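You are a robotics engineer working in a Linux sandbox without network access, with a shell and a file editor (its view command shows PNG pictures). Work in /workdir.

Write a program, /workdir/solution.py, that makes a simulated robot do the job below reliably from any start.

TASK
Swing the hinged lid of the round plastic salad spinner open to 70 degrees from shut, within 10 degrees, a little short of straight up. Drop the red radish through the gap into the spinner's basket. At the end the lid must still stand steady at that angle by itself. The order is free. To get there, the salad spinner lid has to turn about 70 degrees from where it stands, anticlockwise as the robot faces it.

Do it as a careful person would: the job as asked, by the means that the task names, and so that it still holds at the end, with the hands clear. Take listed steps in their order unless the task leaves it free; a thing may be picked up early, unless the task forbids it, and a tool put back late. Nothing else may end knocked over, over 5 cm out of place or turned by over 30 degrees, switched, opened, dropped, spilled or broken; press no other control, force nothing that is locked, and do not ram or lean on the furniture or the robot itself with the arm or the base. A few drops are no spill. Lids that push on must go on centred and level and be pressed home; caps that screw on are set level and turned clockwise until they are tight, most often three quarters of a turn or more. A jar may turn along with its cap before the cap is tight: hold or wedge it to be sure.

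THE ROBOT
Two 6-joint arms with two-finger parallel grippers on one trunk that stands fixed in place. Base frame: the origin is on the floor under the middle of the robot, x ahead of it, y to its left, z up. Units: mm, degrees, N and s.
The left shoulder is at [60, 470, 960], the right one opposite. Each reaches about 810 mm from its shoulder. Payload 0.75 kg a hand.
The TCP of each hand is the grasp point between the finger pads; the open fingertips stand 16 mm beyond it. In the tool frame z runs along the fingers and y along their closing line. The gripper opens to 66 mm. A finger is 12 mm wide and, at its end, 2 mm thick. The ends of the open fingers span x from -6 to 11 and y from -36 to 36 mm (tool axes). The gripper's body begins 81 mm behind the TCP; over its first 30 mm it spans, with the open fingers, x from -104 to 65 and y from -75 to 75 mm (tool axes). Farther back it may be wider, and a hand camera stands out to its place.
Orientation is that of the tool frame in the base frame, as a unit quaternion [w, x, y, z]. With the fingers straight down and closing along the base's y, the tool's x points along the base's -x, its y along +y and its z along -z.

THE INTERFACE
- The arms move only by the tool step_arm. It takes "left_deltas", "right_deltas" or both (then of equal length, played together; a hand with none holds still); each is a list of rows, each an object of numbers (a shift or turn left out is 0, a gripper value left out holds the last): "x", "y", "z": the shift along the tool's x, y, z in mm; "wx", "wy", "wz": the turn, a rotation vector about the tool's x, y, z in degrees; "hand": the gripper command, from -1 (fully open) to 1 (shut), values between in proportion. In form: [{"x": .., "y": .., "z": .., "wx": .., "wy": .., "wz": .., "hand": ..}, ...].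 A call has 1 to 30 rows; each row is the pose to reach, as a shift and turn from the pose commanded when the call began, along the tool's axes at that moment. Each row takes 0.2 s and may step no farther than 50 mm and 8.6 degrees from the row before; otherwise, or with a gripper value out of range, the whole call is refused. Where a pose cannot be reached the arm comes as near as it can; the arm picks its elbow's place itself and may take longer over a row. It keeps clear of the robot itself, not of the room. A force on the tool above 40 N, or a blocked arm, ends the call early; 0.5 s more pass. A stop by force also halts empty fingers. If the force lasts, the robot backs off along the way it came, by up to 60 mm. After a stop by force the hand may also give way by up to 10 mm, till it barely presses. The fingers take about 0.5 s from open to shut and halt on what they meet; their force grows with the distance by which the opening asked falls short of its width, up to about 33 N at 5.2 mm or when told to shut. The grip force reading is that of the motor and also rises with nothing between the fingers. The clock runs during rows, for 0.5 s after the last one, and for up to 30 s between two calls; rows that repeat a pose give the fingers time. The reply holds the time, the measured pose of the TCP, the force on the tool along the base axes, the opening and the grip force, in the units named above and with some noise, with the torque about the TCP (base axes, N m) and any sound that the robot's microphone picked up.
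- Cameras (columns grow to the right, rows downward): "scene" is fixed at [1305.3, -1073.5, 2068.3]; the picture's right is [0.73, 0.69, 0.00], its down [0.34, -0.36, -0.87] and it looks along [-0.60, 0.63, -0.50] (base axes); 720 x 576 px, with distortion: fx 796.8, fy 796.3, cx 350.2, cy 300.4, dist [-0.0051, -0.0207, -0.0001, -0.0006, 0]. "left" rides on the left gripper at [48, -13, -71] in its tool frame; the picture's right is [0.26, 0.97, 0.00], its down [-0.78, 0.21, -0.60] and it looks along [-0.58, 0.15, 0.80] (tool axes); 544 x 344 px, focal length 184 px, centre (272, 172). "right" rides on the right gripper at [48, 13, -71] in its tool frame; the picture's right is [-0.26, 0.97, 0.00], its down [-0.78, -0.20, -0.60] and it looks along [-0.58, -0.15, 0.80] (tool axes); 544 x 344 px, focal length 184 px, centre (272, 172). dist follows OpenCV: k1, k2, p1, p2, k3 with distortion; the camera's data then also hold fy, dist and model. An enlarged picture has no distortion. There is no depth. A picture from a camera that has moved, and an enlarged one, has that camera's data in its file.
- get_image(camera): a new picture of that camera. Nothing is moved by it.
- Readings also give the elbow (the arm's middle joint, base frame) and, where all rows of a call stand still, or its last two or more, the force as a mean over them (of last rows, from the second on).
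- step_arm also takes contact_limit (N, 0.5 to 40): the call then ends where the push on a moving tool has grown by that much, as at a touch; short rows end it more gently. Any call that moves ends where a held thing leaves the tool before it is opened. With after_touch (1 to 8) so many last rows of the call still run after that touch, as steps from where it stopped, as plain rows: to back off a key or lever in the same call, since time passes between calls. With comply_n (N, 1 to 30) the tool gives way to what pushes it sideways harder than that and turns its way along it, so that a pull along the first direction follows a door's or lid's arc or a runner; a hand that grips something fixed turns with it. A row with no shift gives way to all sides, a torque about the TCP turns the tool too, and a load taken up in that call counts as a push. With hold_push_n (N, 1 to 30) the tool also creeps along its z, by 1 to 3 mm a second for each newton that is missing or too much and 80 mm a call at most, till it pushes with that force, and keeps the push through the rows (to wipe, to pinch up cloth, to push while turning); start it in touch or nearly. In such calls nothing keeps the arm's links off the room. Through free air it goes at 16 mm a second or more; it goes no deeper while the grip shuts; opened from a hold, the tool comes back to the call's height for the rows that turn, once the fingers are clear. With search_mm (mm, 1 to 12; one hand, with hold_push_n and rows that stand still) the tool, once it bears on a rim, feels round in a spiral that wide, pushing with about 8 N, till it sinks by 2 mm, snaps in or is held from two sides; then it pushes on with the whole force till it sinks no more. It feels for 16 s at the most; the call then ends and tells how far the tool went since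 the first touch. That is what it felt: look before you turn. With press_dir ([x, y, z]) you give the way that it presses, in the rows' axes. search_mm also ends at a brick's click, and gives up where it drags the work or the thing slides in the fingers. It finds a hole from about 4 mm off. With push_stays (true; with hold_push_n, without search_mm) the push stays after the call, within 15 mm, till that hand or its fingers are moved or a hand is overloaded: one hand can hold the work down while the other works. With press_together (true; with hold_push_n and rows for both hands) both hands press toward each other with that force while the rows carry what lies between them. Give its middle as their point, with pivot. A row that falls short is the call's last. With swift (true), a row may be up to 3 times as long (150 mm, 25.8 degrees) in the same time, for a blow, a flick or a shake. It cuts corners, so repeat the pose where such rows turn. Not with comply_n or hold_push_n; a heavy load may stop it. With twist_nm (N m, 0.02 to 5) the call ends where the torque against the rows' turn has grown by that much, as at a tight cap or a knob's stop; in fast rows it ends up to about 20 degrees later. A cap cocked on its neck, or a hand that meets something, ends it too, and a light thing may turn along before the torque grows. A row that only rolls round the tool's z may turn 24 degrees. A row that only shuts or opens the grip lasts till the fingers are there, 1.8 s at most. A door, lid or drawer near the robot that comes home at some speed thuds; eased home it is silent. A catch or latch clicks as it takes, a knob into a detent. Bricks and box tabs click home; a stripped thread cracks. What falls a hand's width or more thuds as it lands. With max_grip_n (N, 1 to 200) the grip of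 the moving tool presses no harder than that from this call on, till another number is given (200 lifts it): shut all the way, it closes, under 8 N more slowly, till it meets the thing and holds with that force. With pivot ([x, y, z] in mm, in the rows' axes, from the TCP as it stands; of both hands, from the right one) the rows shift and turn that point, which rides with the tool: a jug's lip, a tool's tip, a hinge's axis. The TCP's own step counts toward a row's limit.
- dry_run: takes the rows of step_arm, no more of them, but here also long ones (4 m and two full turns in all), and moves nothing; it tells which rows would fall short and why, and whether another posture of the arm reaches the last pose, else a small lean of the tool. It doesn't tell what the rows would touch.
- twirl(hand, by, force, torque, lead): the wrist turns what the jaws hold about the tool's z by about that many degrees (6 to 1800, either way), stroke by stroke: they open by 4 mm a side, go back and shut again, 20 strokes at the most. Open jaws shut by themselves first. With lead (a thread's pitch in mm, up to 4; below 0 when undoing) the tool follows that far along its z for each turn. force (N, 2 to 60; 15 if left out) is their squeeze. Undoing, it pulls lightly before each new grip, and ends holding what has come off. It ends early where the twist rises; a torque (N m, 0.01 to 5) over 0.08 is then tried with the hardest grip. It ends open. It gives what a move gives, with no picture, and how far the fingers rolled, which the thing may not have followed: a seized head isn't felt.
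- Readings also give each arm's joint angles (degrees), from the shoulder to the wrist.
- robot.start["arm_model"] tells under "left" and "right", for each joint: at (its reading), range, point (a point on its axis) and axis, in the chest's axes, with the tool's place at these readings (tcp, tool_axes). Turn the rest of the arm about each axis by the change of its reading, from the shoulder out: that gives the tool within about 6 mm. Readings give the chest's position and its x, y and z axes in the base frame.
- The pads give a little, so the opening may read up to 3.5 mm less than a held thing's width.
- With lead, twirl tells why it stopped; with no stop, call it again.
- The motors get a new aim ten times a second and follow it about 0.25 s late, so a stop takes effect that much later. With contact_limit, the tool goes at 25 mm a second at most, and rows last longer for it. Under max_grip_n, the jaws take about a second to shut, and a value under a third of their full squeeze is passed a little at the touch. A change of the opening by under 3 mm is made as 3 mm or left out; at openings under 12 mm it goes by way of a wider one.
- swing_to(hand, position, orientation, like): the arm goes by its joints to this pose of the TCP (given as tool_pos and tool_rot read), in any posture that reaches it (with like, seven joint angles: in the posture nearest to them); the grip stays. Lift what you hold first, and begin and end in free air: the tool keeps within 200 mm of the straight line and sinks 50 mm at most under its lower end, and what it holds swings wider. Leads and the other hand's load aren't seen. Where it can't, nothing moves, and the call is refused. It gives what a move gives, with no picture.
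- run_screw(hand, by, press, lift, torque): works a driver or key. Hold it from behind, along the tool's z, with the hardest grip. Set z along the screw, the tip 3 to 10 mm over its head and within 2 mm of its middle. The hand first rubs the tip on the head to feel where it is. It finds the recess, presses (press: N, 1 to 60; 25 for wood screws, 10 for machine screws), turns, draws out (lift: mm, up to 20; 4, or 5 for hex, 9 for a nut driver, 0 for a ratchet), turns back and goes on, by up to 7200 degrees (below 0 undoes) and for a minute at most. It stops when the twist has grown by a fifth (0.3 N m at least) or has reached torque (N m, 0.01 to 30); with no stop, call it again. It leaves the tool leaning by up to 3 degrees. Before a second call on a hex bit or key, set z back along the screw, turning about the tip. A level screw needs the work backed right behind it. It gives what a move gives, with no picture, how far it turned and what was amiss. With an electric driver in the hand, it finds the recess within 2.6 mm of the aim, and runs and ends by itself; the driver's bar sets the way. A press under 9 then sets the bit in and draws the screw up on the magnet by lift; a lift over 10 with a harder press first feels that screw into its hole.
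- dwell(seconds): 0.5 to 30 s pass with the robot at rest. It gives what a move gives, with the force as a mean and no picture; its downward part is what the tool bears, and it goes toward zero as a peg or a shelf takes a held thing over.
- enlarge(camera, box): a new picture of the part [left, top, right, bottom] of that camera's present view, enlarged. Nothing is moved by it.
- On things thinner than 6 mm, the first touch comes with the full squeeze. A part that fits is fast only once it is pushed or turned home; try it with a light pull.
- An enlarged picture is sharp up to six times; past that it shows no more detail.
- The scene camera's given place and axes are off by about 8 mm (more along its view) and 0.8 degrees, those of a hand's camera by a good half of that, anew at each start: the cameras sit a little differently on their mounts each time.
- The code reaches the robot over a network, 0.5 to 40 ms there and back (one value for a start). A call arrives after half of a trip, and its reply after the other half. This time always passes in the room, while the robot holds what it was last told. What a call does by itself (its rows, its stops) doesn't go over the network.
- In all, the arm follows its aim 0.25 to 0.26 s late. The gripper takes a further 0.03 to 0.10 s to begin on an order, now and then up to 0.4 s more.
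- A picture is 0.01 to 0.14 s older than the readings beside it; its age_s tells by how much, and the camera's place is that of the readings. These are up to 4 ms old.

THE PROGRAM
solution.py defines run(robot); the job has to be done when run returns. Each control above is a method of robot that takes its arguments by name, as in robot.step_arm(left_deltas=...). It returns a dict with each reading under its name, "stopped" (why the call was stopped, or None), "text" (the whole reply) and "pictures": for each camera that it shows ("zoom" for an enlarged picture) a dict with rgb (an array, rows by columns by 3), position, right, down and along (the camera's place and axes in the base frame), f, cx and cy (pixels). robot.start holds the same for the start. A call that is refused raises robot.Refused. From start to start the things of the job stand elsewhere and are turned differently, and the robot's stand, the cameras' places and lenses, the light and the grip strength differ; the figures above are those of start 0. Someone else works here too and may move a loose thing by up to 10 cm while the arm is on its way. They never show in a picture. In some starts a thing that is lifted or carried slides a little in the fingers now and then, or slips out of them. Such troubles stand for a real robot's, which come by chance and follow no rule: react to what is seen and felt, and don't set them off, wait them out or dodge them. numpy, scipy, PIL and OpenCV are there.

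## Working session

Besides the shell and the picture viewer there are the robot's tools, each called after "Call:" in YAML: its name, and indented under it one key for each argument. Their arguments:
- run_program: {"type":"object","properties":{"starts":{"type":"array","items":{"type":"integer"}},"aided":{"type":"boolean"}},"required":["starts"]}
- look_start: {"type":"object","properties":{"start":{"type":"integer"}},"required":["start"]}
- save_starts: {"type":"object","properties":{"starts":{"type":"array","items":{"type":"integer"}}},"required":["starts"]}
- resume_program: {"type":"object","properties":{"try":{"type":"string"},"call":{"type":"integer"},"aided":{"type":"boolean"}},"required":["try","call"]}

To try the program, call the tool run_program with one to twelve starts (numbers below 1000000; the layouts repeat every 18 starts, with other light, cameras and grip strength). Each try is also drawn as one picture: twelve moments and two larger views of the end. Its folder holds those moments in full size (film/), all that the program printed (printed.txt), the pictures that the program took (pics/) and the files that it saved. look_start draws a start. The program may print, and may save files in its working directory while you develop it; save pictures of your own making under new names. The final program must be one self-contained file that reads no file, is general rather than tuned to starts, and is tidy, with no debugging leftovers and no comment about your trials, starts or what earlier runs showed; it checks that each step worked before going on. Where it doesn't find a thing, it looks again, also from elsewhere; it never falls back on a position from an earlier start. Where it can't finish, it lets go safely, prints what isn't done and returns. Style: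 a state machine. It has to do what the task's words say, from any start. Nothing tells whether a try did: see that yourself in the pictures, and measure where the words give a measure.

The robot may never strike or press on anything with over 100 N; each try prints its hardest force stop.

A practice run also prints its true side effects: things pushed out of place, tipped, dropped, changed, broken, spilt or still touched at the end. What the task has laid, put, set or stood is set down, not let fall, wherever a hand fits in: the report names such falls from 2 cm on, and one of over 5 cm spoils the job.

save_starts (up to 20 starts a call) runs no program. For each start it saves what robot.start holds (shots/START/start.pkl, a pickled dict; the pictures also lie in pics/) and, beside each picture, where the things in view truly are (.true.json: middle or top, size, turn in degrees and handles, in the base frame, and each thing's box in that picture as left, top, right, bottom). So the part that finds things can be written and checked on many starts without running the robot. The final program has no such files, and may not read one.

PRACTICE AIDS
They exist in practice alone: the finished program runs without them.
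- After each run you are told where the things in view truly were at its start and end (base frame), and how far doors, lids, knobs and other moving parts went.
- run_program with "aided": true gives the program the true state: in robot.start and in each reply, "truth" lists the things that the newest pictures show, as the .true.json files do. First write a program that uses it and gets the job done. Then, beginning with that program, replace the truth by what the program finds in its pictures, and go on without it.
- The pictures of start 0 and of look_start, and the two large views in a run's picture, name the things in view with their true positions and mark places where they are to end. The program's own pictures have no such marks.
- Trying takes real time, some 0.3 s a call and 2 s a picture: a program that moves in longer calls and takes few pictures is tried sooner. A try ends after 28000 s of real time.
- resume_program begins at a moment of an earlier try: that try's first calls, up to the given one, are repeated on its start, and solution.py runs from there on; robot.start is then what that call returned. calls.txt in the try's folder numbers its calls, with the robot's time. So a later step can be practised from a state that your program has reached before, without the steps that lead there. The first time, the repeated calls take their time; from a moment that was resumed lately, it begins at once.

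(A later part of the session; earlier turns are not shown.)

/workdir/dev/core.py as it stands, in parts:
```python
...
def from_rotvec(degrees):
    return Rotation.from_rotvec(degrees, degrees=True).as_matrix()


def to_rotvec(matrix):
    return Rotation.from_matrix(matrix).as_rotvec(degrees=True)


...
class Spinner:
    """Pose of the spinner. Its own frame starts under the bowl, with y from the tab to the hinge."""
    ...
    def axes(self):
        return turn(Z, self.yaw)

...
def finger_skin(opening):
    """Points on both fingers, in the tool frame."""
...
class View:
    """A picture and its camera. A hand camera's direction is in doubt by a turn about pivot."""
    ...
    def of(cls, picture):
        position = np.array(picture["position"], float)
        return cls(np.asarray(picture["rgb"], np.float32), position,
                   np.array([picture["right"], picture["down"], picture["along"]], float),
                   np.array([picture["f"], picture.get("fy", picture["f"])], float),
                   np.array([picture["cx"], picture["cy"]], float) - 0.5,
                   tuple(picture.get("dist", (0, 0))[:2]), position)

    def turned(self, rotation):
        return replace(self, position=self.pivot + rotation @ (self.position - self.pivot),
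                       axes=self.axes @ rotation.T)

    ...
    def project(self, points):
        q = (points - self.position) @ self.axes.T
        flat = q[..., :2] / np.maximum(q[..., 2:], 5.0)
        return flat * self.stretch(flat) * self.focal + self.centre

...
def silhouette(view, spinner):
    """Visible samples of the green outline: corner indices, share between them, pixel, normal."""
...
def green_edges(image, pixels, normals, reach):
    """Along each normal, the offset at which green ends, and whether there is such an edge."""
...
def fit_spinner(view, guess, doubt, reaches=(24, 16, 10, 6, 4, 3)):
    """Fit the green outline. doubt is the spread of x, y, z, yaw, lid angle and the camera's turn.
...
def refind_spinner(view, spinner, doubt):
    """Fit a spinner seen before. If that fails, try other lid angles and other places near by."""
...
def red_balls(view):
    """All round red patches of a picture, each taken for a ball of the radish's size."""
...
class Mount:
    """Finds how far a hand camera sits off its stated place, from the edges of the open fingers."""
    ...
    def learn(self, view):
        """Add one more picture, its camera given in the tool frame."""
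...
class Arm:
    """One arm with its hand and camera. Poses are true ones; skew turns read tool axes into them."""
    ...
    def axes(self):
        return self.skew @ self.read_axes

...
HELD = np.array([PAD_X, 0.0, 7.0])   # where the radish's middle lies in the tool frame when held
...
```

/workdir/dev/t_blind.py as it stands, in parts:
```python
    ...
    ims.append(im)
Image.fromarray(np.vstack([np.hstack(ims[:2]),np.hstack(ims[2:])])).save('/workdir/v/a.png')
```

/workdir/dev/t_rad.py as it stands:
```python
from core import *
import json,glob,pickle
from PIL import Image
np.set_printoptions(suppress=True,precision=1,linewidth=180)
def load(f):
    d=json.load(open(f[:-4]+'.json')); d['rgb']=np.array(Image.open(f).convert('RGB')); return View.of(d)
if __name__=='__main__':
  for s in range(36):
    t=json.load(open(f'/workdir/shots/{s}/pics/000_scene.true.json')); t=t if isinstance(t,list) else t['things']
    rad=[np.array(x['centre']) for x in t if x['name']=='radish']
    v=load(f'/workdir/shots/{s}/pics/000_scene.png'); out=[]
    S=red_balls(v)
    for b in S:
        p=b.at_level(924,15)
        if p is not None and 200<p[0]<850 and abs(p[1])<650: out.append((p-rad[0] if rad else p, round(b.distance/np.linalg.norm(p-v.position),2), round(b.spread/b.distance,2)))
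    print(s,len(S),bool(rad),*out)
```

Call:
run_program:
  starts: [0,1,4,5,10,11]

```text
start 0: the program ran to its end; ended at 131 s after 58 calls; force stops 0; side effects: none; picture: runs/013_start0/film.png
truly, at the start (base frame, mm): salad spinner lid middle [530.0, 200.0, 1039.0], turned to -0.0 degrees (shut 0.0, open 100.0); radish middle [343.0, -13.0, 924.0], turned 8.0 degrees; walnut middle [265.0, 450.0, 925.0], turned -90.0 degrees; salad spinner crank middle [579.0, 200.0, 1082.0], turned to 0.0 degrees (shut 0.0, open 360.0); salad spinner middle [530.0, 211.0, 970.0], turned 0.0 degrees; spinner basket middle [530.0, 200.0, 953.0], turned to 0.0 degrees (shut 0.0, open 360.0)
truly, at the end (base frame, mm): salad spinner lid middle [530.0, 293.0, 1158.0], turned to 72.4 degrees (shut 0.0, open 100.0); radish middle [549.0, 217.0, 937.0], turned 106.0 degrees; walnut middle [265.0, 450.0, 925.0], turned -90.0 degrees; salad spinner middle [529.0, 213.0, 970.0], turned -1.0 degrees; spinner basket middle [529.0, 201.0, 953.0], turned to 0.2 degrees (shut 0.0, open 360.0)
truly, parts that move: salad spinner lid turns from 0 (shut) to 100 (open) degrees: -0 at the start, -0 to 79.1 on the way, 72.4 at the end; salad spinner crank turns from 0 (shut) to 360 (open) degrees: 0 at the start, -59.1 to 0 on the way, -59.1 at the end; spinner basket turns from 0 (shut) to 360 (open) degrees: 0 at the start, 0 to 0.2 on the way, 0.2 at the end; peninsula outer top drawer slides from 0 (shut) to 420 (open) mm: 0 at the start, 0 to 0 on the way, 0 at the end; dining lamp switch turns from 0 (shut) to 12 (open) degrees: 12 at the start, 12 to 12 on the way, 12 at the end; spinner basket turns from 0 (shut) to 360 (open) degrees: 0 at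 the start, 0 to 0.2 on the way, 0.2 at the end; peninsula outer second drawer slides from 0 (shut) to 420 (open) mm: 0 at the start, 0 to 0 on the way, 0 at the end
[0s F2] -> inspect_lid l open 66.0
    lid [529.  202.  909.6] yaw 0.0 ang -0.4 turn [ 3.  -1.8 -1.1] m 0.93
[5s F17] -> decide l open 66.0
    lid [531.6 210.4 908. ] yaw -0.1 ang -0.1 turn [-0.1 -0.7  0.2] m 0.95
    lid [540.5 219.3 903.6] yaw 0.2 ang -0.5 turn [ 0.4  0.3 -0.1] m 0.95
    lid [532.5 210.8 904.7] yaw -0.0 ang -0.0 turn [-0.5  0.4 -0.5] m 0.97
    lid [532.9 210.9 904.7] yaw -0.0 ang 0.0 turn [ 0.1 -0.2  0.3] m 0.98
[26s F25] -> swing_lid l open 66.0
    lid [531.2 210.5 904.9] yaw -0.1 ang 19.2 turn [0.2 0.1 0.7] m 0.94
[31s F28] -> swing_lid l open 66.0
    lid [530.  210.1 905.2] yaw -0.1 ang 39.6 turn [ 0.2 -0.   0.7] m 0.95
[36s F24] -> swing_lid l open 66.0
    lid [538.1 227.2 904.4] yaw 0.1 ang 56.7 turn [ 4.5  0.3 -0.1] m 0.86
[41s F22] -> swing_lid l open 66.0
    lid [531.2 210.5 907.1] yaw -0.1 ang 78.1 turn [-3.5  0.4  0.2] m 0.88
[47s F16] -> swing_lid l open 66.0
    lid [530.4 210.7 906.6] yaw -0.1 ang 72.5 turn [-0.3  0.   0.2] m 0.89
[52s F19] -> let_go_of_lid l open 66.0
    lid [530.9 210.6 906.8] yaw -0.1 ang 71.5 turn [ 0.2 -0.3 -0.4] m 0.78
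[61s F20] -> inspect_lid l open 66.0
    lid [536.1 211.6 911.1] yaw -0.0 ang 72.0 turn [-1.2 -1.6 -0.7] m 0.75
[71s F19] -> decide l open 66.0
    rad [354.7 -30.2 926.5]  [1781]
[71s F0] -> approach_radish l open 66.0
    rad [341.8  -5.9 929.1] (array([  9.9,  -0.1, 157.5]), array([-3.1,  2.4,  7.2]), 224) [221]
[79s F23] -> reach_radish l open 66.0
    rad [342.9  -9.2 926.2] (array([-0.9, -0.6, 78.9]), array([-3.1,  2.6,  7.1]), 150) [150]
    rad [344.1 -11.5 923. ] (array([ 1.3,  0.5, 42.8]), array([-3.1,  2.6,  7.1]), 116) [117]
    rad [343.9 -12.3 924. ] (array([ 2.4, -1.6,  6.5]), array([-3.1,  2.6,  7.1]), 83) [83]
[91s F26] -> take_radish l open 66.0
    held [ 7.1 -2.3 -0.9]
[96s F8] -> decide l open 24.5
[106s F22] -> drop_radish l open 24.5
    lid [528.2 207.3 911.4] yaw -0.4 ang 72.0 turn [0.1 1.8 0.1] m 0.81
[116s F11] -> check_basket l open 66.0
    rad [554.2 220.9 930.6] (array([  1.6,   3.3, 161.5]), array([-7.5, -0.5, 19. ]), 218) [227]
[116s F0] -> inspect_lid l open 66.0
    lid [537.8 209.6 911.6] yaw -0.3 ang 72.2 turn [-0.2 -2.1 -0.5] m 0.77
[119s F20] -> decide l open 66.0
    lid [538.6 209.9 910.5] yaw -0.4 ang 72.1 turn [-0.   0.1  0.1] m 0.77
Done: the lid stands at 72 degrees and the radish lies in the basket.
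[131s F15] -> None l open 66.0

start 1: the program ran to its end; ended at 171 s after 80 calls; force stops 0; side effects: none; picture: runs/013_start1/film.png
truly, at the start (base frame, mm): salad spinner lid middle [530.0, 150.0, 1039.0], turned to -0.0 degrees (shut 0.0, open 100.0); radish middle [289.0, -164.0, 924.0], turned 162.0 degrees; walnut middle [400.0, 348.0, 925.0], turned -90.0 degrees; salad spinner crank middle [579.0, 150.0, 1082.0], turned to 0.0 degrees (shut 0.0, open 360.0); salad spinner middle [530.0, 161.0, 970.0], turned 0.0 degrees; spinner basket middle [530.0, 150.0, 953.0], turned to 0.0 degrees (shut 0.0, open 360.0)
truly, at the end (base frame, mm): salad spinner lid middle [530.0, 246.0, 1159.0], turned to 73.9 degrees (shut 0.0, open 100.0); radish middle [574.0, 143.0, 937.0], turned -178.0 degrees; walnut middle [400.0, 348.0, 925.0], turned -90.0 degrees; salad spinner crank middle [558.0, 298.0, 1131.0], turned to -57.6 degrees (shut 0.0, open 360.0); salad spinner middle [528.0, 163.0, 970.0], turned -1.0 degrees; spinner basket middle [528.0, 152.0, 953.0], turned to -2.2 degrees (shut 0.0, open 360.0)
truly, parts that move: salad spinner lid turns from 0 (shut) to 100 (open) degrees: -0 at the start, -0 to 74 on the way, 73.9 at the end; salad spinner crank turns from 0 (shut) to 360 (open) degrees: 0 at the start, -57.6 to 0 on the way, -57.6 at the end; spinner basket turns from 0 (shut) to 360 (open) degrees: 0 at the start, -2.2 to 0.2 on the way, -2.2 at the end; peninsula outer top drawer slides from 0 (shut) to 420 (open) mm: 0 at the start, 0 to 0 on the way, 0 at the end; dining lamp switch turns from 0 (shut) to 12 (open) degrees: 12 at the start, 12 to 12 on the way, 12 at the end; spinner basket turns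 from 0 (shut) to 360 (open) degrees: 0 at the start, 0 to 0 on the way, 0 at the end; peninsula inner top drawer slides from 0 (shut) to 420 (open) mm: 0 at the start, 0 to 0 on the way, 0 at the end; spinner basket turns from 0 (shut) to 360 (open) degrees: 0.2 at the start, -2.2 to 0.2 on the way, -2.2 at the end
 -0.1 ang 58.3 turn [ 0.1  0.5 -0.2] m 0.96
[38s F21] -> swing_lid l open 66.0
    lid [528.7 155.1 908.1] yaw -0.1 ang 73.3 turn [ 0.1  0.2 -0.2] m 0.93
[42s F20] -> let_go_of_lid l open 66.0
    lid [527.4 155.3 908.2] yaw -0.1 ang 73.7 turn [-2.7 -1.5  1. ] m 0.91
[51s F17] -> inspect_lid l open 66.0
    lid [530.4 153.6 908.2] yaw -0.0 ang 74.9 turn [ 1.7 -0.2 -0.5] m 0.76
[61s F20] -> decide l open 66.0
    rad [ 302.1 -144.   920.7]  [1606]
[61s F0] -> approach_radish l open 66.0
    rad [ 296.4 -176.8  925.7] (array([-48.5, -17.9, 171.6]), array([-11.3,   0.5,   4.6]), 253) [250]
[67s F29] -> approach_radish l open 66.0
    rad [ 286.6 -178.3  921.3] (array([-11.4,   9.5, 167.9]), array([-5.3,  2.4, -3.3]), 247) [249]
[78s F17] -> reach_radish r open 66.0
    rad [ 289.5 -176.1  923.8] (array([-3.6, -2.2, 72.5]), array([-5.6,  2.6, -3.3]), 154) [153]
    rad [ 290.8 -175.3  923.4] (array([-0.6, -1.2, 38.4]), array([-4.8,  2.6, -3.1]), 121) [121]
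    rad [ 292.8 -174.5  922.1] (array([ 0.2, -1.9,  7.8]), array([-5.1,  2.4, -3.4]), 93) [93]
    rad [ 293.3 -173.7  921.6] (array([2.2, 0.2, 6.6]), array([-5.8,  2.6, -2.5]), 90) [91]
[89s F9] -> take_radish r open 66.0
    held [ 2.4 -0.7  6.5]
[94s F10] -> decide r open 25.0
    held [ 1.3 -0.7  8.3]
    rad [353.2   3.5 920.9] (array([ 4.3, -1.4, 74.9]), array([-5.8,  2.6, -3.2]), 154) [155]
[108s F25] -> approach_radish r open 65.9
    rad [352.7   6.5 930.6] (array([-21.9,   0.7, 153. ]), array([-11.5,   0.5,   4.7]), 228) [220]
[120s F21] -> reach_radish l open 66.0
    rad [351.5   9.1 928.2] (array([ 8.9,  0.5, 78.6]), array([-11.5,   0.2,   4.5]), 148) [145]
    rad [351.3  11.8 927.2] (array([ 3.9, -0.4, 38. ]), array([-11.3,   0.7,   4.3]), 110) [109]
    rad [351.3  13.4 924.8] (array([ 3.7, -0.3,  9.1]), array([-11.1,   0.7,   4.1]), 84) [84]
[129s F27] -> take_radish l open 66.0
    held [3.4 0.6 6.6]
[134s F9] -> decide l open 26.0
[144s F33] -> drop_radish l open 25.9
    lid [530.5 154.2 908.5] yaw -0.0 ang 75.1 turn [ 0.2 -0.1  0.3] m 1.00
[154s F9] -> check_basket l open 65.9
    rad [582.7 141.  930.4] (array([  5.8, -21.3, 167.3]), array([-11.1,   0.2,   4.8]), 236) [243]
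[154s F0] -> inspect_lid l open 65.9
    lid [531.3 154.1 910.6] yaw -0.0 ang 74.7 turn [ 0.2 -0.3 -0.4] m 0.75
[157s F21] -> decide l open 65.9
    lid [531.9 154.1 910.3] yaw -0.0 ang 74.3 turn [0.4 0.1 0. ] m 0.76
Done: the lid stands at 74 degrees and the radish lies in the basket.
[170s F16] -> None l open 65.9

start 4: the program ran to its end; ended at 115 s after 50 calls; force stops 0; side effects: none; picture: runs/013_start4/film.png
truly, at the start (base frame, mm): salad spinner lid middle [580.0, 200.0, 1039.0], turned to -0.0 degrees (shut 0.0, open 100.0); radish middle [459.0, -8.0, 924.0], turned -109.0 degrees; spinner basket top [580.0, 200.0, 924.0], turned 0.0 degrees; walnut middle [481.0, 450.0, 925.0], turned -90.0 degrees; salad spinner crank middle [629.0, 200.0, 1082.0], turned to 0.0 degrees (shut 0.0, open 360.0); salad spinner middle [580.0, 211.0, 970.0], turned 0.0 degrees; spinner basket middle [580.0, 200.0, 953.0], turned to 0.0 degrees (shut 0.0, open 360.0)
truly, at the end (base frame, mm): salad spinner lid middle [580.0, 297.0, 1159.0], turned to 74.2 degrees (shut 0.0, open 100.0); radish middle [614.0, 201.0, 937.0], turned -81.0 degrees; walnut middle [481.0, 450.0, 925.0], turned -90.0 degrees; salad spinner middle [578.0, 213.0, 970.0], turned -1.0 degrees; spinner basket middle [578.0, 202.0, 953.0], turned to -0.4 degrees (shut 0.0, open 360.0)
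truly, parts that move: salad spinner lid turns from 0 (shut) to 100 (open) degrees: -0 at the start, -0 to 74.2 on the way, 74.2 at the end; salad spinner crank turns from 0 (shut) to 360 (open) degrees: 0 at the start, -57.6 to 0 on the way, -57.6 at the end; spinner basket turns from 0 (shut) to 360 (open) degrees: 0 at the start, 0 to 0 on the way, -0 at the end; peninsula outer top drawer slides from 0 (shut) to 420 (open) mm: 0 at the start, 0 to 0 on the way, 0 at the end; dining lamp switch turns from 0 (shut) to 12 (open) degrees: 12 at the start, 12 to 12 on the way, 12 at the end; spinner basket turns from 0 (shut) to 360 (open) degrees: 0.2 at the start, 0.2 to 0.2 on the way, 0.2 at the end; spinner basket turns from 0 (shut) to 360 (open) degrees: 0.2 at the start, -0.4 to 0.2 on the way, -0.4 at the end; spinner basket turns from 0 (shut) to 360 (open) degrees: 0.2 at the start, -0.4 to 0.2 on the way, -0.4 at the end
[0s F1] -> inspect_lid l open 66.0
    lid [584.  204.7 910.5] yaw 0.9 ang -0.8 turn [-2.7  0.3  2.3] m 0.95
[6s F20] -> decide l open 66.0
    lid [579.  202.6 914.6] yaw 0.8 ang 0.5 turn [-0.8  0.3 -0.8] m 0.95
    lid [579.6 201.4 914.1] yaw 1.0 ang 0.4 turn [-0.2  0.2 -0.5] m 0.90
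    lid [579.6 200.5 913.5] yaw 0.9 ang 0.3 turn [ 0.1 -0.1  0. ] m 0.91
[24s F24] -> swing_lid l open 66.0
    lid [579.5 202.2 912.7] yaw 0.9 ang 19.4 turn [ 0.3 -0.5  0.4] m 0.91
[29s F9] -> swing_lid l open 66.0
    lid [578.4 204.7 910.3] yaw 0.9 ang 39.2 turn [-0.2  0.1  0.9] m 0.83
[34s F27] -> swing_lid l open 66.0
    lid [579.2 205.8 907.9] yaw 0.9 ang 60.0 turn [0.2 0.4 0.5] m 0.89
[38s F24] -> swing_lid l open 66.0
    lid [580.4 206.3 905.8] yaw 0.8 ang 73.8 turn [0.6 0.3 0.1] m 0.91
[43s F19] -> let_go_of_lid l open 66.0
    lid [581.9 205.7 908. ] yaw 0.8 ang 73.9 turn [-0.3 -0.4  0. ] m 0.89
[52s F18] -> inspect_lid l open 66.0
    lid [581.1 209.9 911.6] yaw 0.8 ang 74.7 turn [-0.9 -0.5 -0.8] m 0.76
[61s F21] -> decide l open 66.0
    rad [449.6 -29.6 923.7]  [1501]
[61s F0] -> approach_radish l open 66.0
    rad [461.8  -7.  927.2] (array([-10.1,  23.8, 160.1]), array([-2.7, -0.3, -5.8]), 246) [245]
[67s F25] -> reach_radish l open 66.0
    rad [460.6  -5.9 926.1] (array([ 5.1, -4.5, 78.1]), array([-2.4, -0. , -5.8]), 160) [161]
    rad [460.7  -5.5 924.2] (array([ 3.8,  1.3, 41.4]), array([-2.7, -0. , -5.8]), 126) [127]
    rad [461.4  -5.3 922. ] (array([3.7, 0.9, 9.7]), array([-2.4,  0.2, -6. ]), 97) [98]
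[76s F30] -> take_radish l open 66.0
    held [ 3.7  0.3 10.1]
[80s F21] -> decide l open 25.4
[89s F33] -> drop_radish l open 25.4
    lid [580.2 205.5 912.5] yaw 0.8 ang 74.5 turn [ 1.  -0.2  2. ] m 0.69
[100s F15] -> check_basket l open 66.0
    rad [615.9 205.1 935.3] (array([  2.6, -11.9, 160.2]), array([-2.2, -0.3, -5.8]), 241) [248]
[100s F0] -> inspect_lid l open 66.0
    lid [580.4 211.3 910.3] yaw 0.9 ang 74.5 turn [-1.   0.4 -1.8] m 0.84
[103s F24] -> decide l open 66.0
    lid [581.7 211.  910.9] yaw 0.9 ang 74.3 turn [ 0.2 -0.  -0.1] m 0.83
Done: the lid stands at 74 degrees and the radish lies in the basket.
[115s F16] -> None l open 66.0

start 5: the program ran to its end; ended at 128 s after 63 calls; force stops 0; side effects: none; picture: runs/013_start5/film.png
truly, at the start (base frame, mm): salad spinner lid middle [580.0, 150.0, 1039.0], turned to -0.0 degrees (shut 0.0, open 100.0); radish middle [346.0, -64.0, 924.0], turned -71.0 degrees; walnut middle [450.0, 472.0, 925.0], turned -90.0 degrees
truly, at the end (base frame, mm): salad spinner lid middle [580.0, 242.0, 1158.0], turned to 72.5 degrees (shut 0.0, open 100.0); radish middle [613.0, 160.0, 937.0], turned 177.0 degrees; spinner basket top [580.0, 151.0, 924.0], turned 0.0 degrees; walnut middle [450.0, 472.0, 925.0], turned -90.0 degrees; salad spinner crank middle [607.0, 295.0, 1131.0], turned to -57.4 degrees (shut 0.0, open 360.0)
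truly, parts that move: salad spinner lid turns from 0 (shut) to 100 (open) degrees: -0 at the start, -0 to 72.6 on the way, 72.5 at the end; salad spinner crank turns from 0 (shut) to 360 (open) degrees: 0 at the start, -57.4 to 0 on the way, -57.4 at the end; spinner basket turns from 0 (shut) to 360 (open) degrees: 0 at the start, 0 to 0 on the way, 0 at the end; peninsula outer top drawer slides from 0 (shut) to 420 (open) mm: 0 at the start, 0 to 0 on the way, 0 at the end; dining lamp switch turns from 0 (shut) to 12 (open) degrees: 12 at the start, 12 to 12 on the way, 12 at the end; spinner basket turns from 0 (shut) to 360 (open) degrees: 0 at the start, 0 to 0 on the way, 0 at the end; spinner basket turns from 0 (shut) to 360 (open) degrees: 0 at the start, 0 to 0 on the way, 0 at the end; peninsula outer second drawer slides from 0 (shut) to 420 (open) mm: 0 at the start, 0 to 0 on the way, 0 at the end
[0s F1] -> inspect_lid l open 65.9
    lid [577.8 144.3 917.8] yaw -0.2 ang -0.1 turn [0.6 2.5 1. ] m 0.89
[6s F20] -> decide l open 65.9
    lid [571.8 136.9 914.8] yaw -0.4 ang -0.8 turn [-0.9 -2.7  1.3] m 0.88
    lid [570.2 138.2 913.4] yaw -0.7 ang -0.3 turn [-0.2  0.1  1. ] m 0.94
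    lid [567.5 137.3 913.7] yaw -0.8 ang 0.1 turn [ 0.1 -0.   0.3] m 0.90
    lid [568.9 137.9 913.1] yaw -0.7 ang -0.1 turn [-0.2 -0.   0. ] m 0.90
[26s F28] -> swing_lid l open 65.9
    lid [568.7 139.1 912.6] yaw -0.8 ang 19.5 turn [-0.5  1.2  0.1] m 0.90
[31s F9] -> swing_lid l open 65.9
    lid [568.8 138.9 912.7] yaw -0.8 ang 39.5 turn [-0.2  0.9 -0.2] m 0.86
[36s F27] -> swing_lid l open 65.9
    lid [568.1 138.7 913.1] yaw -0.7 ang 59.0 turn [ 0.   0.4 -0.6] m 0.88
[40s F23] -> swing_lid l open 65.9
    lid [567.9 138.5 914.3] yaw -0.7 ang 72.9 turn [-0.   0.3 -0.3] m 0.91
[45s F19] -> let_go_of_lid l open 65.9
    lid [567.  138.8 913.5] yaw -0.7 ang 73.0 turn [ 0.1 -0.5 -0.2] m 0.85
[54s F18] -> inspect_lid l open 65.9
    lid [575.7 139.9 914.3] yaw -0.7 ang 72.9 turn [ 1.  -0.5 -0.3] m 0.81
[63s F15] -> decide l open 65.9
    rad None  []
    rad [363.5 -77.5 925.4] (array([ -58.8, -274.8,  417.9]), array([-1. ,  2.6, -5.8]), 571) [586]
[68s F17] -> approach_radish l open 65.9
    rad [344.1 -75.4 930. ] (array([-12.6, -14.4, 151.4]), array([-1. ,  2.6, -5.8]), 236) [235]
[72s F19] -> reach_radish l open 65.9
    rad [341.7 -74.  929.1] (array([ 2.9, -5.1, 73.8]), array([-1.5,  2.6, -5.3]), 157) [156]
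    rad [340.5 -72.8 929.6] (array([ 4.3,  1.2, 37.6]), array([-1.2,  2.6, -5.5]), 122) [122]
    rad [339.8 -72.  930.4] (array([ 5.1, -0.4,  5.6]), array([-1.5,  2.6, -5.8]), 93) [92]
    rad [339.9 -71.8 930.1] (array([ 3.1, -1.3,  7.1]), array([-1.2,  2.9, -5.5]), 94) [94]
[89s F25] -> take_radish l open 65.9
    held [ 3.3 -0.6  0.6]
[93s F27] -> decide l open 28.1
[102s F28] -> drop_radish l open 27.6
    lid [577.7 142.4 917.3] yaw -0.7 ang 73.8 turn [ 0.   0.9 -1.1] m 0.75
[113s F28] -> check_basket l open 65.7
    rad [611.3 151.3 941.2] (array([ 21.3,   5.2, 157. ]), array([-1. ,  2.6, -5.8]), 235) [240]
[113s F0] -> inspect_lid l open 65.7
    lid [575.8 139.1 915.8] yaw -0.7 ang 73.1 turn [-0.3 -1.2  1.1] m 0.81
[117s F23] -> decide l open 65.7
    lid [576.2 138.8 916.1] yaw -0.7 ang 72.9 turn [ 0.2 -0.  -0. ] m 0.86
Done: the lid stands at 73 degrees and the radish lies in the basket.
[128s F14] -> None l open 65.7

start 10: the program ran to its end; ended at 166 s after 86 calls; force stops 0; side effects: none; picture: runs/013_start10/film.png
truly, at the start (base frame, mm): salad spinner lid middle [530.0, 100.0, 1039.0], turned to -0.0 degrees (shut 0.0, open 100.0); radish middle [414.0, -149.0, 924.0], turned -84.0 degrees; walnut middle [519.0, 350.0, 925.0], turned -90.0 degrees
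truly, at the end (base frame, mm): salad spinner lid middle [530.0, 193.0, 1159.0], turned to 73.1 degrees (shut 0.0, open 100.0); radish middle [545.0, 110.0, 937.0], turned 13.0 degrees; walnut middle [519.0, 350.0, 925.0], turned -90.0 degrees; salad spinner crank middle [556.0, 246.0, 1131.0], turned to -57.6 degrees (shut 0.0, open 360.0)
truly, parts that move: salad spinner lid turns from 0 (shut) to 100 (open) degrees: -0 at the start, -0 to 73.2 on the way, 73.1 at the end; salad spinner crank turns from 0 (shut) to 360 (open) degrees: 0 at the start, -57.6 to 0 on the way, -57.6 at the end; spinner basket turns from 0 (shut) to 360 (open) degrees: 0 at the start, 0 to 0 on the way, -0 at the end; peninsula outer top drawer slides from 0 (shut) to 420 (open) mm: 0 at the start, 0 to 0 on the way, 0 at the end; spinner basket turns from 0 (shut) to 360 (open) degrees: 0 at the start, 0 to 0 on the way, -0 at the end; dining lamp switch turns from 0 (shut) to 12 (open) degrees: 12 at the start, 12 to 12 on the way, 12 at the end
wing_lid l open 66.0
    lid [525.6  97.9 908.7] yaw -0.8 ang 37.9 turn [ 0.   0.8 -0.4] m 0.96
[41s F29] -> swing_lid l open 66.0
    lid [524.7  97.6 909.2] yaw -0.7 ang 57.3 turn [0.1 0.5 0. ] m 0.90
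[46s F24] -> swing_lid l open 66.0
    lid [523.5  97.6 909.2] yaw -0.7 ang 72.6 turn [ 0.3  0.6 -0. ] m 0.95
[50s F17] -> let_go_of_lid l open 66.0
    lid [522.1  97.8 908.7] yaw -0.7 ang 72.9 turn [-0.3 -1.  -0. ] m 0.86
[59s F21] -> inspect_lid l open 66.0
    lid [528.2  92.9 910.4] yaw -0.6 ang 73.4 turn [ 0.3 -0.7 -1.1] m 0.91
[68s F24] -> decide l open 66.0
    rad [ 410.2 -160.   923.5]  [1881]
[68s F0] -> approach_radish l open 66.0
    rad [ 404.5 -151.5  927.4] (array([-21.2,  11.7, 162.2]), array([-7.5,  1.2, -1. ]), 241) [239]
[77s F16] -> reach_radish r open 66.0
    rad [ 409.2 -151.9  925.8] (array([-1.2, -2.4, 77.8]), array([-7.2,  0.9, -1.9]), 156) [156]
    rad [ 411.8 -152.2  925. ] (array([ 0. , -2. , 38.3]), array([-7.2,  0.9, -1.9]), 119) [119]
    rad [ 413.7 -152.7  924.3] (array([ 0.2, -2. ,  7.5]), array([-7.2,  1.2, -1.7]), 91) [91]
    rad [ 414.1 -152.2  924.1] (array([ 2. , -0.1,  8.3]), array([-7.5,  0.9, -1.7]), 90) [90]
[89s F15] -> take_radish r open 66.0
    held [4.2 1.  1.4]
[94s F13] -> decide r open 25.9
    held [2.  0.2 6.5]
    rad [309.5  -1.2 930.1] (array([18.3, -2.2, 69.7]), array([-7.5,  0.5, -1.7]), 144) [143]
[107s F23] -> approach_radish r open 65.8
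    rad [310.6   1.2 939. ] (array([-20.6,  -0.1, 154.1]), array([-5.3,  1.2,  6.7]), 228) [215]
[119s F21] -> reach_radish l open 66.0
    rad [310.4  -1.5 932.6] (array([ 1. , -2.1, 83.6]), array([-5.5,  0.9,  6.9]), 154) [149]
    rad [309.   -0.4 932.1] (array([ 4.4,  0.1, 38.6]), array([-5.1,  1.2,  6.7]), 111) [109]
    rad [309.    0.4 929.9] (array([3.3, 0.6, 9.6]), array([-5.5,  1.4,  7.1]), 85) [84]
[128s F23] -> take_radish l open 66.0
    held [ 3.4 -1.5  8.4]
[133s F16] -> decide l open 27.4
[142s F29] -> drop_radish l open 27.4
    lid [528.8  94.5 911.8] yaw -0.6 ang 73.8 turn [-0.2  2.1 -1.3] m 0.67
[150s F25] -> check_basket l open 66.0
    rad [539.6 101.7 939.5] (array([ 34.4,   8.9, 143.1]), array([-5.1,  0.7,  6.9]), 208) [209]
[150s F0] -> inspect_lid l open 66.0
    lid [528.1  93.5 911.2] yaw -0.6 ang 73.0 turn [ 0.4 -1.9  1.3] m 0.87
[153s F25] -> decide l open 66.0
    lid [528.3  92.7 911.2] yaw -0.6 ang 73.0 turn [-0. -0.  0.] m 0.90
Done: the lid stands at 73 degrees and the radish lies in the basket.
[166s F17] -> None l open 66.0

start 11: the program ran to its end; ended at 150 s after 70 calls; force stops 0; side effects: none; picture: runs/013_start11/film.png
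truly, at the start (base frame, mm): salad spinner lid middle [530.0, 150.0, 1039.0], turned to -0.0 degrees (shut 0.0, open 100.0); radish middle [347.0, -225.0, 924.0], turned -59.0 degrees; walnut middle [400.0, 362.0, 925.0], turned -90.0 degrees; salad spinner crank middle [579.0, 150.0, 1082.0], turned to 0.0 degrees (shut 0.0, open 360.0); salad spinner middle [530.0, 161.0, 970.0], turned 0.0 degrees; spinner basket middle [530.0, 150.0, 953.0], turned to 0.0 degrees (shut 0.0, open 360.0)
truly, at the end (base frame, mm): salad spinner lid middle [530.0, 245.0, 1159.0], turned to 73.5 degrees (shut 0.0, open 100.0); radish middle [571.0, 167.0, 937.0], turned 91.0 degrees; spinner basket top [529.0, 151.0, 924.0], turned -1.0 degrees; walnut middle [400.0, 362.0, 925.0], turned -90.0 degrees; salad spinner middle [529.0, 162.0, 970.0], turned -1.0 degrees; spinner basket middle [529.0, 151.0, 953.0], turned to 0.1 degrees (shut 0.0, open 360.0)
truly, parts that move: salad spinner lid turns from 0 (shut) to 100 (open) degrees: -0 at the start, -0 to 73.6 on the way, 73.5 at the end; salad spinner crank turns from 0 (shut) to 360 (open) degrees: 0 at the start, -57.5 to 0 on the way, -57.5 at the end; spinner basket turns from 0 (shut) to 360 (open) degrees: 0 at the start, 0 to 0.1 on the way, 0.1 at the end; peninsula outer top drawer slides from 0 (shut) to 420 (open) mm: 0 at the start, 0 to 0 on the way, 0 at the end; dining lamp switch turns from 0 (shut) to 12 (open) degrees: 12 at the start, 12 to 12 on the way, 12 at the end; spinner basket turns from 0 (shut) to 360 (open) degrees: 0 at the start, 0 to 0 on the way, 0 at the end; spinner basket turns from 0 (shut) to 360 (open) degrees: 0.1 at the start, 0.1 to 0.1 on the way, 0.1 at the end
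66.0
    lid [521.4 143.1 910.5] yaw -0.6 ang 18.3 turn [-0.1  0.3  0.5] m 0.95
[28s F14] -> swing_lid l open 66.0
    lid [519.9 143.3 910.5] yaw -0.7 ang 37.6 turn [-0.2  0.6  0.3] m 0.86
[33s F26] -> swing_lid l open 66.0
    lid [519.9 143.2 910.7] yaw -0.7 ang 57.7 turn [-0.1  0.2 -0.8] m 0.91
[38s F22] -> swing_lid l open 66.0
    lid [519.6 142.8 912.5] yaw -0.7 ang 73.7 turn [0.  0.6 0.6] m 0.96
[42s F20] -> let_go_of_lid l open 66.0
    lid [519.2 143.3 911. ] yaw -0.6 ang 73.9 turn [-1.2 -1.   0.6] m 0.93
[51s F18] -> inspect_lid l open 66.0
    lid [524.8 142.7 911. ] yaw -0.6 ang 73.9 turn [ 1.3  0.8 -1. ] m 0.86
[60s F20] -> decide l open 66.0
    rad [ 349.4 -226.4  928.8]  [977]
[60s F0] -> approach_radish l open 66.0
    rad [ 351.4 -227.1  929.1] (array([-19.6,  -1.6, 167. ]), array([-0. ,  7.7, -5.1]), 252) [247]
[69s F16] -> reach_radish r open 66.0
    rad [ 348.5 -224.9  927.2] (array([ 2.4,  2.8, 75.8]), array([ 0.5,  7.7, -4.6]), 158) [156]
    rad [ 347.5 -223.4  926.1] (array([ 1.8,  3.5, 39.2]), array([ 0.2,  7.7, -5.3]), 124) [124]
    rad [ 346.1 -222.6  925.2] (array([2.9, 2. , 7.1]), array([ 0.5,  7.4, -5.1]), 95) [95]
[76s F8] -> take_radish r open 66.0
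    held [2.1 0.1 5.5]
[81s F10] -> decide r open 25.2
    held [-0.7 -1.1  8.3]
    rad [360.9 -13.8 929.3] (array([  2.1, -18.3,  71.4]), array([ 0.2,  7.9, -5.1]), 158) [156]
[93s F24] -> approach_radish r open 66.0
    rad [353.9 -20.3 937.6] (array([-24.2, -10.9, 156.5]), array([-3.4,  0.5,  1.9]), 236) [224]
[105s F23] -> reach_radish l open 66.0
    rad [353.9 -20.6 931.9] (array([ 3. , -1.6, 79.2]), array([-3.1,  0.5,  2.3]), 154) [150]
    rad [353.7 -19.4 929.7] (array([ 2.5, -0.5, 39.4]), array([-3.4,  0.7,  2.1]), 117) [116]
    rad [354.4 -19.4 925.9] (array([ 3. , -0.3,  9.7]), array([-3.6,  0.5,  2.1]), 90) [90]
[112s F7] -> take_radish l open 66.0
    held [ 3.6 -2.   2.7]
[117s F10] -> decide l open 28.0
[126s F31] -> drop_radish l open 28.0
    lid [526.5 144.5 913.1] yaw -0.6 ang 74.6 turn [ 0.2  0.9 -0.5] m 0.77
[135s F9] -> check_basket l open 66.0
    rad [568.4 160.5 936.7] (array([ -5.7,  -0.1, 163.9]), array([-3.1,  1.2,  1.6]), 239) [244]
[135s F0] -> inspect_lid l open 66.0
    lid [524.5 143.2 911. ] yaw -0.6 ang 73.6 turn [-0.2 -0.7  0.5] m 0.76
[138s F22] -> decide l open 66.0
    lid [524.3 143.  910.9] yaw -0.6 ang 73.3 turn [0.3 0.2 0. ] m 0.81
Done: the lid stands at 73 degrees and the radish lies in the basket.
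[150s F17] -> None l open 66.0
```

```bash
cd /workdir && ls runs/013_start0/pics | grep png | tr '\n' ' '; cat runs/013_start0/pics/010_left.json; sed -n 1,30p runs/013_start0/calls.txt | tr '\n' ';'; cat dev/t_vis.py | head -50
```

```text
000_left.png 000_right.png 000_scene.png 001_scene.png 003_left.png 007_left.png 010_left.png 013_left.png 016_left.png 018_left.png 021_left.png 023_left.png 026_left.png 029_left.png 033_left.png 038_left.png 039_scene.png 042_left.png 044_left.png 049_left.png 055_left.png 057_left.png 062_left.png 067_left.png 070_left.png 073_left.png {"position": [453.9, 32.9, 1118.9], "right": [-0.0083, -0.7725, -0.635], "down": [-0.9218, 0.2519, -0.2944], "along": [0.3874, 0.583, -0.7142], "f": 183.7, "cx": 272.0, "cy": 172.0, "age_s": 0.11}1 1.6 s get_image;2 5.4 s step_arm;3 5.5 s get_image;4 13.8 s step_arm;5 17.5 s step_arm;6 17.5 s get_image;7 20.3 s step_arm;8 20.3 s get_image;9 23.3 s step_arm;10 24.2 s step_arm;11 24.2 s get_image;12 26.4 s step_arm;13 26.4 s get_image;14 31.1 s step_arm;15 31.2 s get_image;16 36.0 s step_arm;17 36.0 s get_image;18 40.8 s step_arm;19 40.8 s get_image;20 46.9 s step_arm;21 47.0 s get_image;22 52.2 s step_arm;23 52.2 s get_image;24 54.5 s step_arm;25 58.0 s dwell;26 58.0 s get_image;27 61.3 s step_arm;28 68.0 s step_arm;29 70.9 s step_arm;30 70.9 s get_image;from t_plan import *
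r=R(); r.start=pickle.load(open('/workdir/shots/0/start.pkl','rb')); L=Arm(r,'left'); L.mount.offset[:]=0; L.mount.learn=lambda v:None
v0=L.view_from(r.start['pictures']['left']); cp=(v0.position-L.tcp)@L.axes; cA=v0.axes@L.axes
pts=np.vstack([ring(66,28,14),ring(35,28,8),[[0,0,28]]])
res={}
for c in ((530,100),(580,150),(530,150),(580,200),(530,200)):
    sp=Spinner(np.array([*c,910.]),0,73); room=Room(sp); P=sp.on_bowl(pts); tg=sp.on_bowl(14*Z)
    for tilt,d,sw,roll,side in itertools.product(range(15,76,10),(200,240,280,320),(15,30,45,60),(0,-60,-120,-150),(0.1,0.5,1.0)):
        axes=tool_axes(bearing(tg-L.chain.shoulder)+sw,tilt,roll); tcp=tg-d*axes@unit([-side,0,1])
        q=solve_all(L,[(tcp,axes)]); vis=0
        if q is not None and L.clearance(q,room)>35:
            v=replace(v0,position=tcp+axes@cp,axes=cA@axes.T)
            ok=v.shows(v.project(P),6)&(v.depth(P)>0)
            ok&=sp.distance(np.linspace(P+unit(v.position-P)*20,v.position,40)).min(0)>2
            vis=ok.mean()
        res.setdefault((tilt,d,sw,roll,side),[]).append(round(vis*100))
for k in sorted(res,key=lambda k:-np.mean(res[k]))[:14]: print(k,res[k])
print()
for k in sorted([k for k in res if k[3]==0],key=lambda k:-np.mean(res[k]))[:6]: print(k,res[k])
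```

```bash
cd /workdir/dev && cat > t_fit.py <<'E'
from t_rad import *
import sys
right,down,along=np.array([[0.26,0.97,0],[-0.78,0.21,-0.60],[-0.58,0.15,0.80]])
CAM=Rotation.from_matrix(np.array([right,down,along])).as_matrix()
def handview(f,offset,o=66):
    v=load(f); tool=Rotation.from_matrix(v.axes.T@CAM).as_matrix(); tcp=v.position-tool@[48,-13,-71.]
    it=replace(v,position=np.array([48,-13,-71.])+offset,axes=CAM); fs=finger_skin(o)
    blind=tuple(np.vstack([it.project(fs[fs[:,1]*s>=0]),c]) for s,c in ((-1,(0,344)),(1,(544,344))))
    return replace(v,position=tcp+tool@it.position,pivot=tcp,blind=blind)
def draw(v,sp,k=1.5):
    im=cv2.resize(v.rgb.astype(np.uint8),None,fx=k,fy=k)
    _,_,p,n=silhouette(v,sp); off,found=green_edges(cv2.GaussianBlur(v.rgb,(0,0),0.7),p,n,3)
    for q,o,f in zip(p,off,found): cv2.circle(im,tuple(((q+.5)*k).astype(int)),1,(0,0,255) if f and abs(o)<=1.5 else (255,0,0),-1)
    return im
if __name__=='__main__':
    ims=[]
    for n,ang,doubt,sk in (('010',-0.1,(5,5,5,.7,1,2),(2.9,-2.5,-0.9)),('021',59.5,(1,1,1,.15,4,2),(3.3,-1.7,0.4))):
        v=handview(f'/workdir/runs/013_start0/pics/{n}_left.png',[-3.1,2.4,7.2]).turned(from_rotvec(sk))
        sp=Spinner(np.array([531,210.3,906.]),-0.1,ang)
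        a=fit_spinner(v,sp,doubt,(14,9,6,4,3)); b=refind_spinner(v,sp,doubt)
        for f in a,b:
            print(f[0],to_rotvec(f[1]),f[2]); ims.append(draw(v.turned(f[1]),f[0]))
    Image.fromarray(np.vstack([np.hstack(ims[:2]),np.hstack(ims[2:])])).save('/workdir/v/a.png')
E
python t_fit.py
```

```text
Spinner(foot=array([532.2, 210.7, 905.7]), yaw=np.float64(-0.020807448663875974), angle=np.float64(-0.1355593782223366)) [ 0.1  0.4 -0.3] 0.9387755102040817
Spinner(foot=array([532.2, 210.7, 905.7]), yaw=np.float64(-0.020807448663875974), angle=np.float64(-0.1355593782223366)) [ 0.1  0.4 -0.3] 0.9387755102040817
Spinner(foot=array([531.1, 210.4, 906.1]), yaw=np.float64(-0.10589203775475084), angle=np.float64(61.89413161511965)) [-0.8  0.3  1.2] 0.2653061224489796
Spinner(foot=array([529. , 210.5, 905.8]), yaw=np.float64(-0.13698470269905372), angle=np.float64(39.39528084279468)) [ 0.3 -0.1 -0.2] 0.9743589743589743
```

View /workdir/v/a.png

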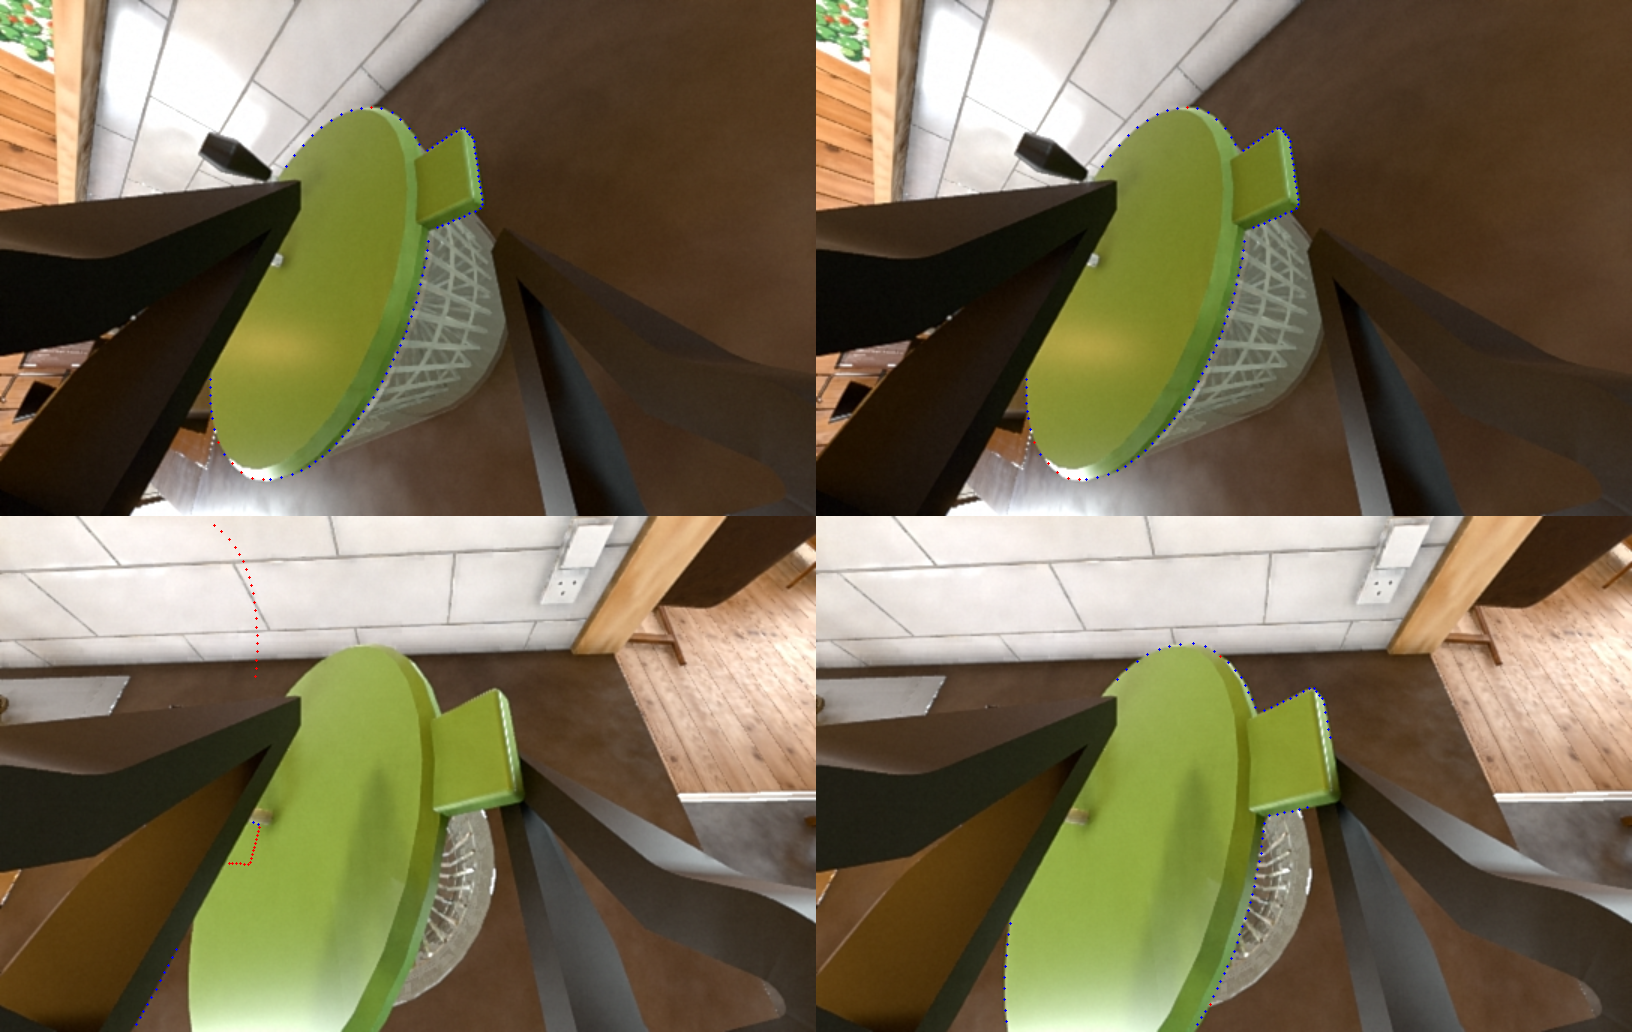

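```bash
cd /workdir/dev && cat > t_mount.py <<'E'
from t_fit import *
CAMS={'left':(np.array([48,-13,-71.]),CAM),'right':(np.array([48,13,-71.]),Rotation.from_matrix(np.array([[-0.26,0.97,0],[-0.78,-0.20,-0.60],[-0.58,-0.15,0.80]])).as_matrix())}
def views(run,side):
    out=[]
    for f in sorted(glob.glob(f'{run}/pics/*_{side}.png')):
        v=load(f); v=replace(v,position=CAMS[side][0],axes=CAMS[side][1])
        if any(np.linalg.norm(b.place-HELD)<14 for b in red_balls(v)): continue
        out.append((f[-12:-4],v))
    return out
if __name__=='__main__':
  for run in sys.argv[1:]:
    for side in ('left','right'):
        m=Mount(); out=[]
        for n,v in views(run,side):
            m.learn(v); out.append(' '.join(f'{x:.0f}' for x in m.offset))
        print(run[-11:],side[0],' | '.join(out),flush=True)
E
python t_mount.py ../runs/013_start0 ../runs/013_start1 ../runs/013_start4 ../runs/011_start0
```

```text
/013_start0 l -3 2 6 | -3 2 6 | -3 2 6 | -3 2 7 | -3 2 7 | -3 2 7 | -3 2 8 | -3 2 8 | -3 2 8 | -3 2 8 | -3 2 7 | -3 2 7 | -3 2 7 | -3 2 7 | -3 2 7 | -3 2 7 | -3 2 7 | -3 2 7 | -3 2 7 | -3 2 7 | -3 2 7
/013_start0 r 2 4 -3
/013_start1 l -11 0 4 | -11 1 4 | -11 1 4 | -11 1 4 | -11 1 4 | -11 1 4 | -11 1 4 | -11 1 4 | -11 1 4 | -11 1 4 | -11 1 4 | -11 1 4 | -11 1 4 | -11 1 4 | -11 1 4 | -11 1 4 | -11 1 4 | -11 1 4 | -11 1 4
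/013_start1 r -5 1 -1 | -5 1 -1 | -5 1 -1 | -4 1 -2 | -4 1 -2
/013_start4 l -2 1 -6 | -2 1 -6 | -2 1 -6 | -2 1 -6 | -2 1 -6 | -2 1 -6 | -2 1 -6 | -2 1 -6 | -2 1 -6 | -2 1 -6 | -2 1 -6 | -2 1 -6 | -2 1 -6 | -2 1 -6 | -2 1 -6 | -2 1 -6 | -2 1 -6 | -2 1 -6
/013_start4 r 2 2 1
/011_start0 l -3 2 6 | -3 2 6 | -3 2 6 | -3 2 7 | -3 2 7 | -3 2 7 | -3 2 7 | -3 2 7 | -3 2 7 | -3 2 7 | -3 2 7 | -3 2 7 | -3 2 7 | -3 2 7 | -3 2 7 | -3 2 7 | -3 2 7 | -3 2 7 | -3 2 7
/011_start0 r 2 4 -3
```

```bash
cd /workdir/dev && cat > t_mount2.py <<'E'
from t_mount import *
class R: pass
def intool(s,side):
    r=R(); r.start=pickle.load(open(f'/workdir/shots/{s}/start.pkl','rb')); a=Arm(r,side); v=View.of(r.start['pictures'][side])
    return (v.position-a.tcp)@a.read_axes, v.axes@a.read_axes
np.set_printoptions(precision=3)
for s in (0,1,4): print(intool(s,'left'))
CAMS['left']=intool(0,'left')
m=Mount()
def score(m,view,trials):
    sc=0
    for (a,b),ev in zip(m.edges,m.evidence):
        pts=np.linspace(a,b,int(np.linalg.norm(b-a)/1.5))[1:-1]
        sc=sc+ndimage.map_coordinates(ev,view.project(pts-trials[:,None]).T[::-1],order=1).sum(0)
    return sc
G=np.array(list(itertools.product(np.arange(-18,18.01,1.2),repeat=3)))
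for n,v in views('../runs/013_start0','left'):
    m.learn(v); sc=score(m,v,G); far=np.linalg.norm(G-[-3,2.4,7],axis=1)>6
    print(n,m.offset.round(1),score(m,v,m.offset[None]).round(),'coarse near',sc[~far].max().round(),'far',sc[far].max().round(),G[far][sc[far].argmax()].round(1))
E
python t_mount2.py
```

```text
(array([ 48.152, -12.762, -70.938]), array([[ 0.256,  0.967, -0.001],
       [-0.778,  0.206, -0.594],
       [-0.574,  0.153,  0.804]]))
(array([ 48.369, -12.658, -70.941]), array([[ 0.257,  0.966,  0.001],
       [-0.776,  0.207, -0.596],
       [-0.577,  0.152,  0.803]]))
(array([ 47.804, -12.538, -71.39 ]), array([[ 0.257,  0.966, -0.002],
       [-0.777,  0.205, -0.596],
       [-0.575,  0.154,  0.803]]))
000_left [-7.2 -0.  18.2] [100.] coarse near 99.0 far 100.0 [-7.2 -0.  18. ]
003_left [-3.4  2.1  6. ] [258.] coarse near 249.0 far 243.0 [-7.2 -0.  18. ]
007_left [-7.2 -0.  18.5] [375.] coarse near 347.0 far 368.0 [-7.2 -0.  18. ]
010_left [-7.2 -0.  18.5] [494.] coarse near 463.0 far 488.0 [-7.2 -0.  18. ]
013_left [-7.2 -0.  18.5] [588.] coarse near 553.0 far 581.0 [-7.2 -0.  18. ]
016_left [-7.2 -0.  18.5] [696.] coarse near 665.0 far 690.0 [-7.2 -0.  18. ]
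018_left [-7.2 -0.  18.2] [797.] coarse near 754.0 far 791.0 [-7.2 -0.  18. ]
021_left [-7.2 -0.  18.5] [895.] coarse near 826.0 far 887.0 [-7.2 -0.  18. ]
023_left [-7.2 -0.  18.5] [982.] coarse near 912.0 far 973.0 [-7.2 -0.  18. ]
026_left [-7.2 -0.  18.2] [1072.] coarse near 992.0 far 1064.0 [-7.2 -0.  18. ]
029_left [-7.2 -0.  18.2] [1172.] coarse near 1114.0 far 1163.0 [-7.2 -0.  18. ]
033_left [-7.2 -0.  18.2] [1280.] coarse near 1224.0 far 1271.0 [-7.2 -0.  18. ]
038_left [-7.2 -0.  18.2] [1429.] coarse near 1385.0 far 1418.0 [-7.2 -0.  18. ]
042_left [-7.2 -0.  18.2] [1541.] coarse near 1499.0 far 1530.0 [-7.2 -0.  18. ]
044_left [-7.2 -0.  18.2] [1672.] coarse near 1628.0 far 1661.0 [-7.2 -0.  18. ]
049_left [-7.2 -0.  18.5] [1803.] coarse near 1756.0 far 1791.0 [-7.2 -0.  18. ]
057_left [-7.2 -0.  18.2] [1811.] coarse near 1765.0 far 1799.0 [-7.2 -0.  18. ]
062_left [-7.2 -0.  18.5] [1828.] coarse near 1778.0 far 1815.0 [-7.2 -0.  18. ]
067_left [-7.2 -0.  18.2] [1979.] coarse near 1938.0 far 1965.0 [-7.2 -0.  18. ]
070_left [-3.4  2.1  6.9] [2170.] coarse near 2094.0 far 2092.0 [-7.2 -0.  18. ]
073_left [-3.4  2.1  6.9] [2327.] coarse near 2249.0 far 2219.0 [-7.2 -0.  18. ]
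```

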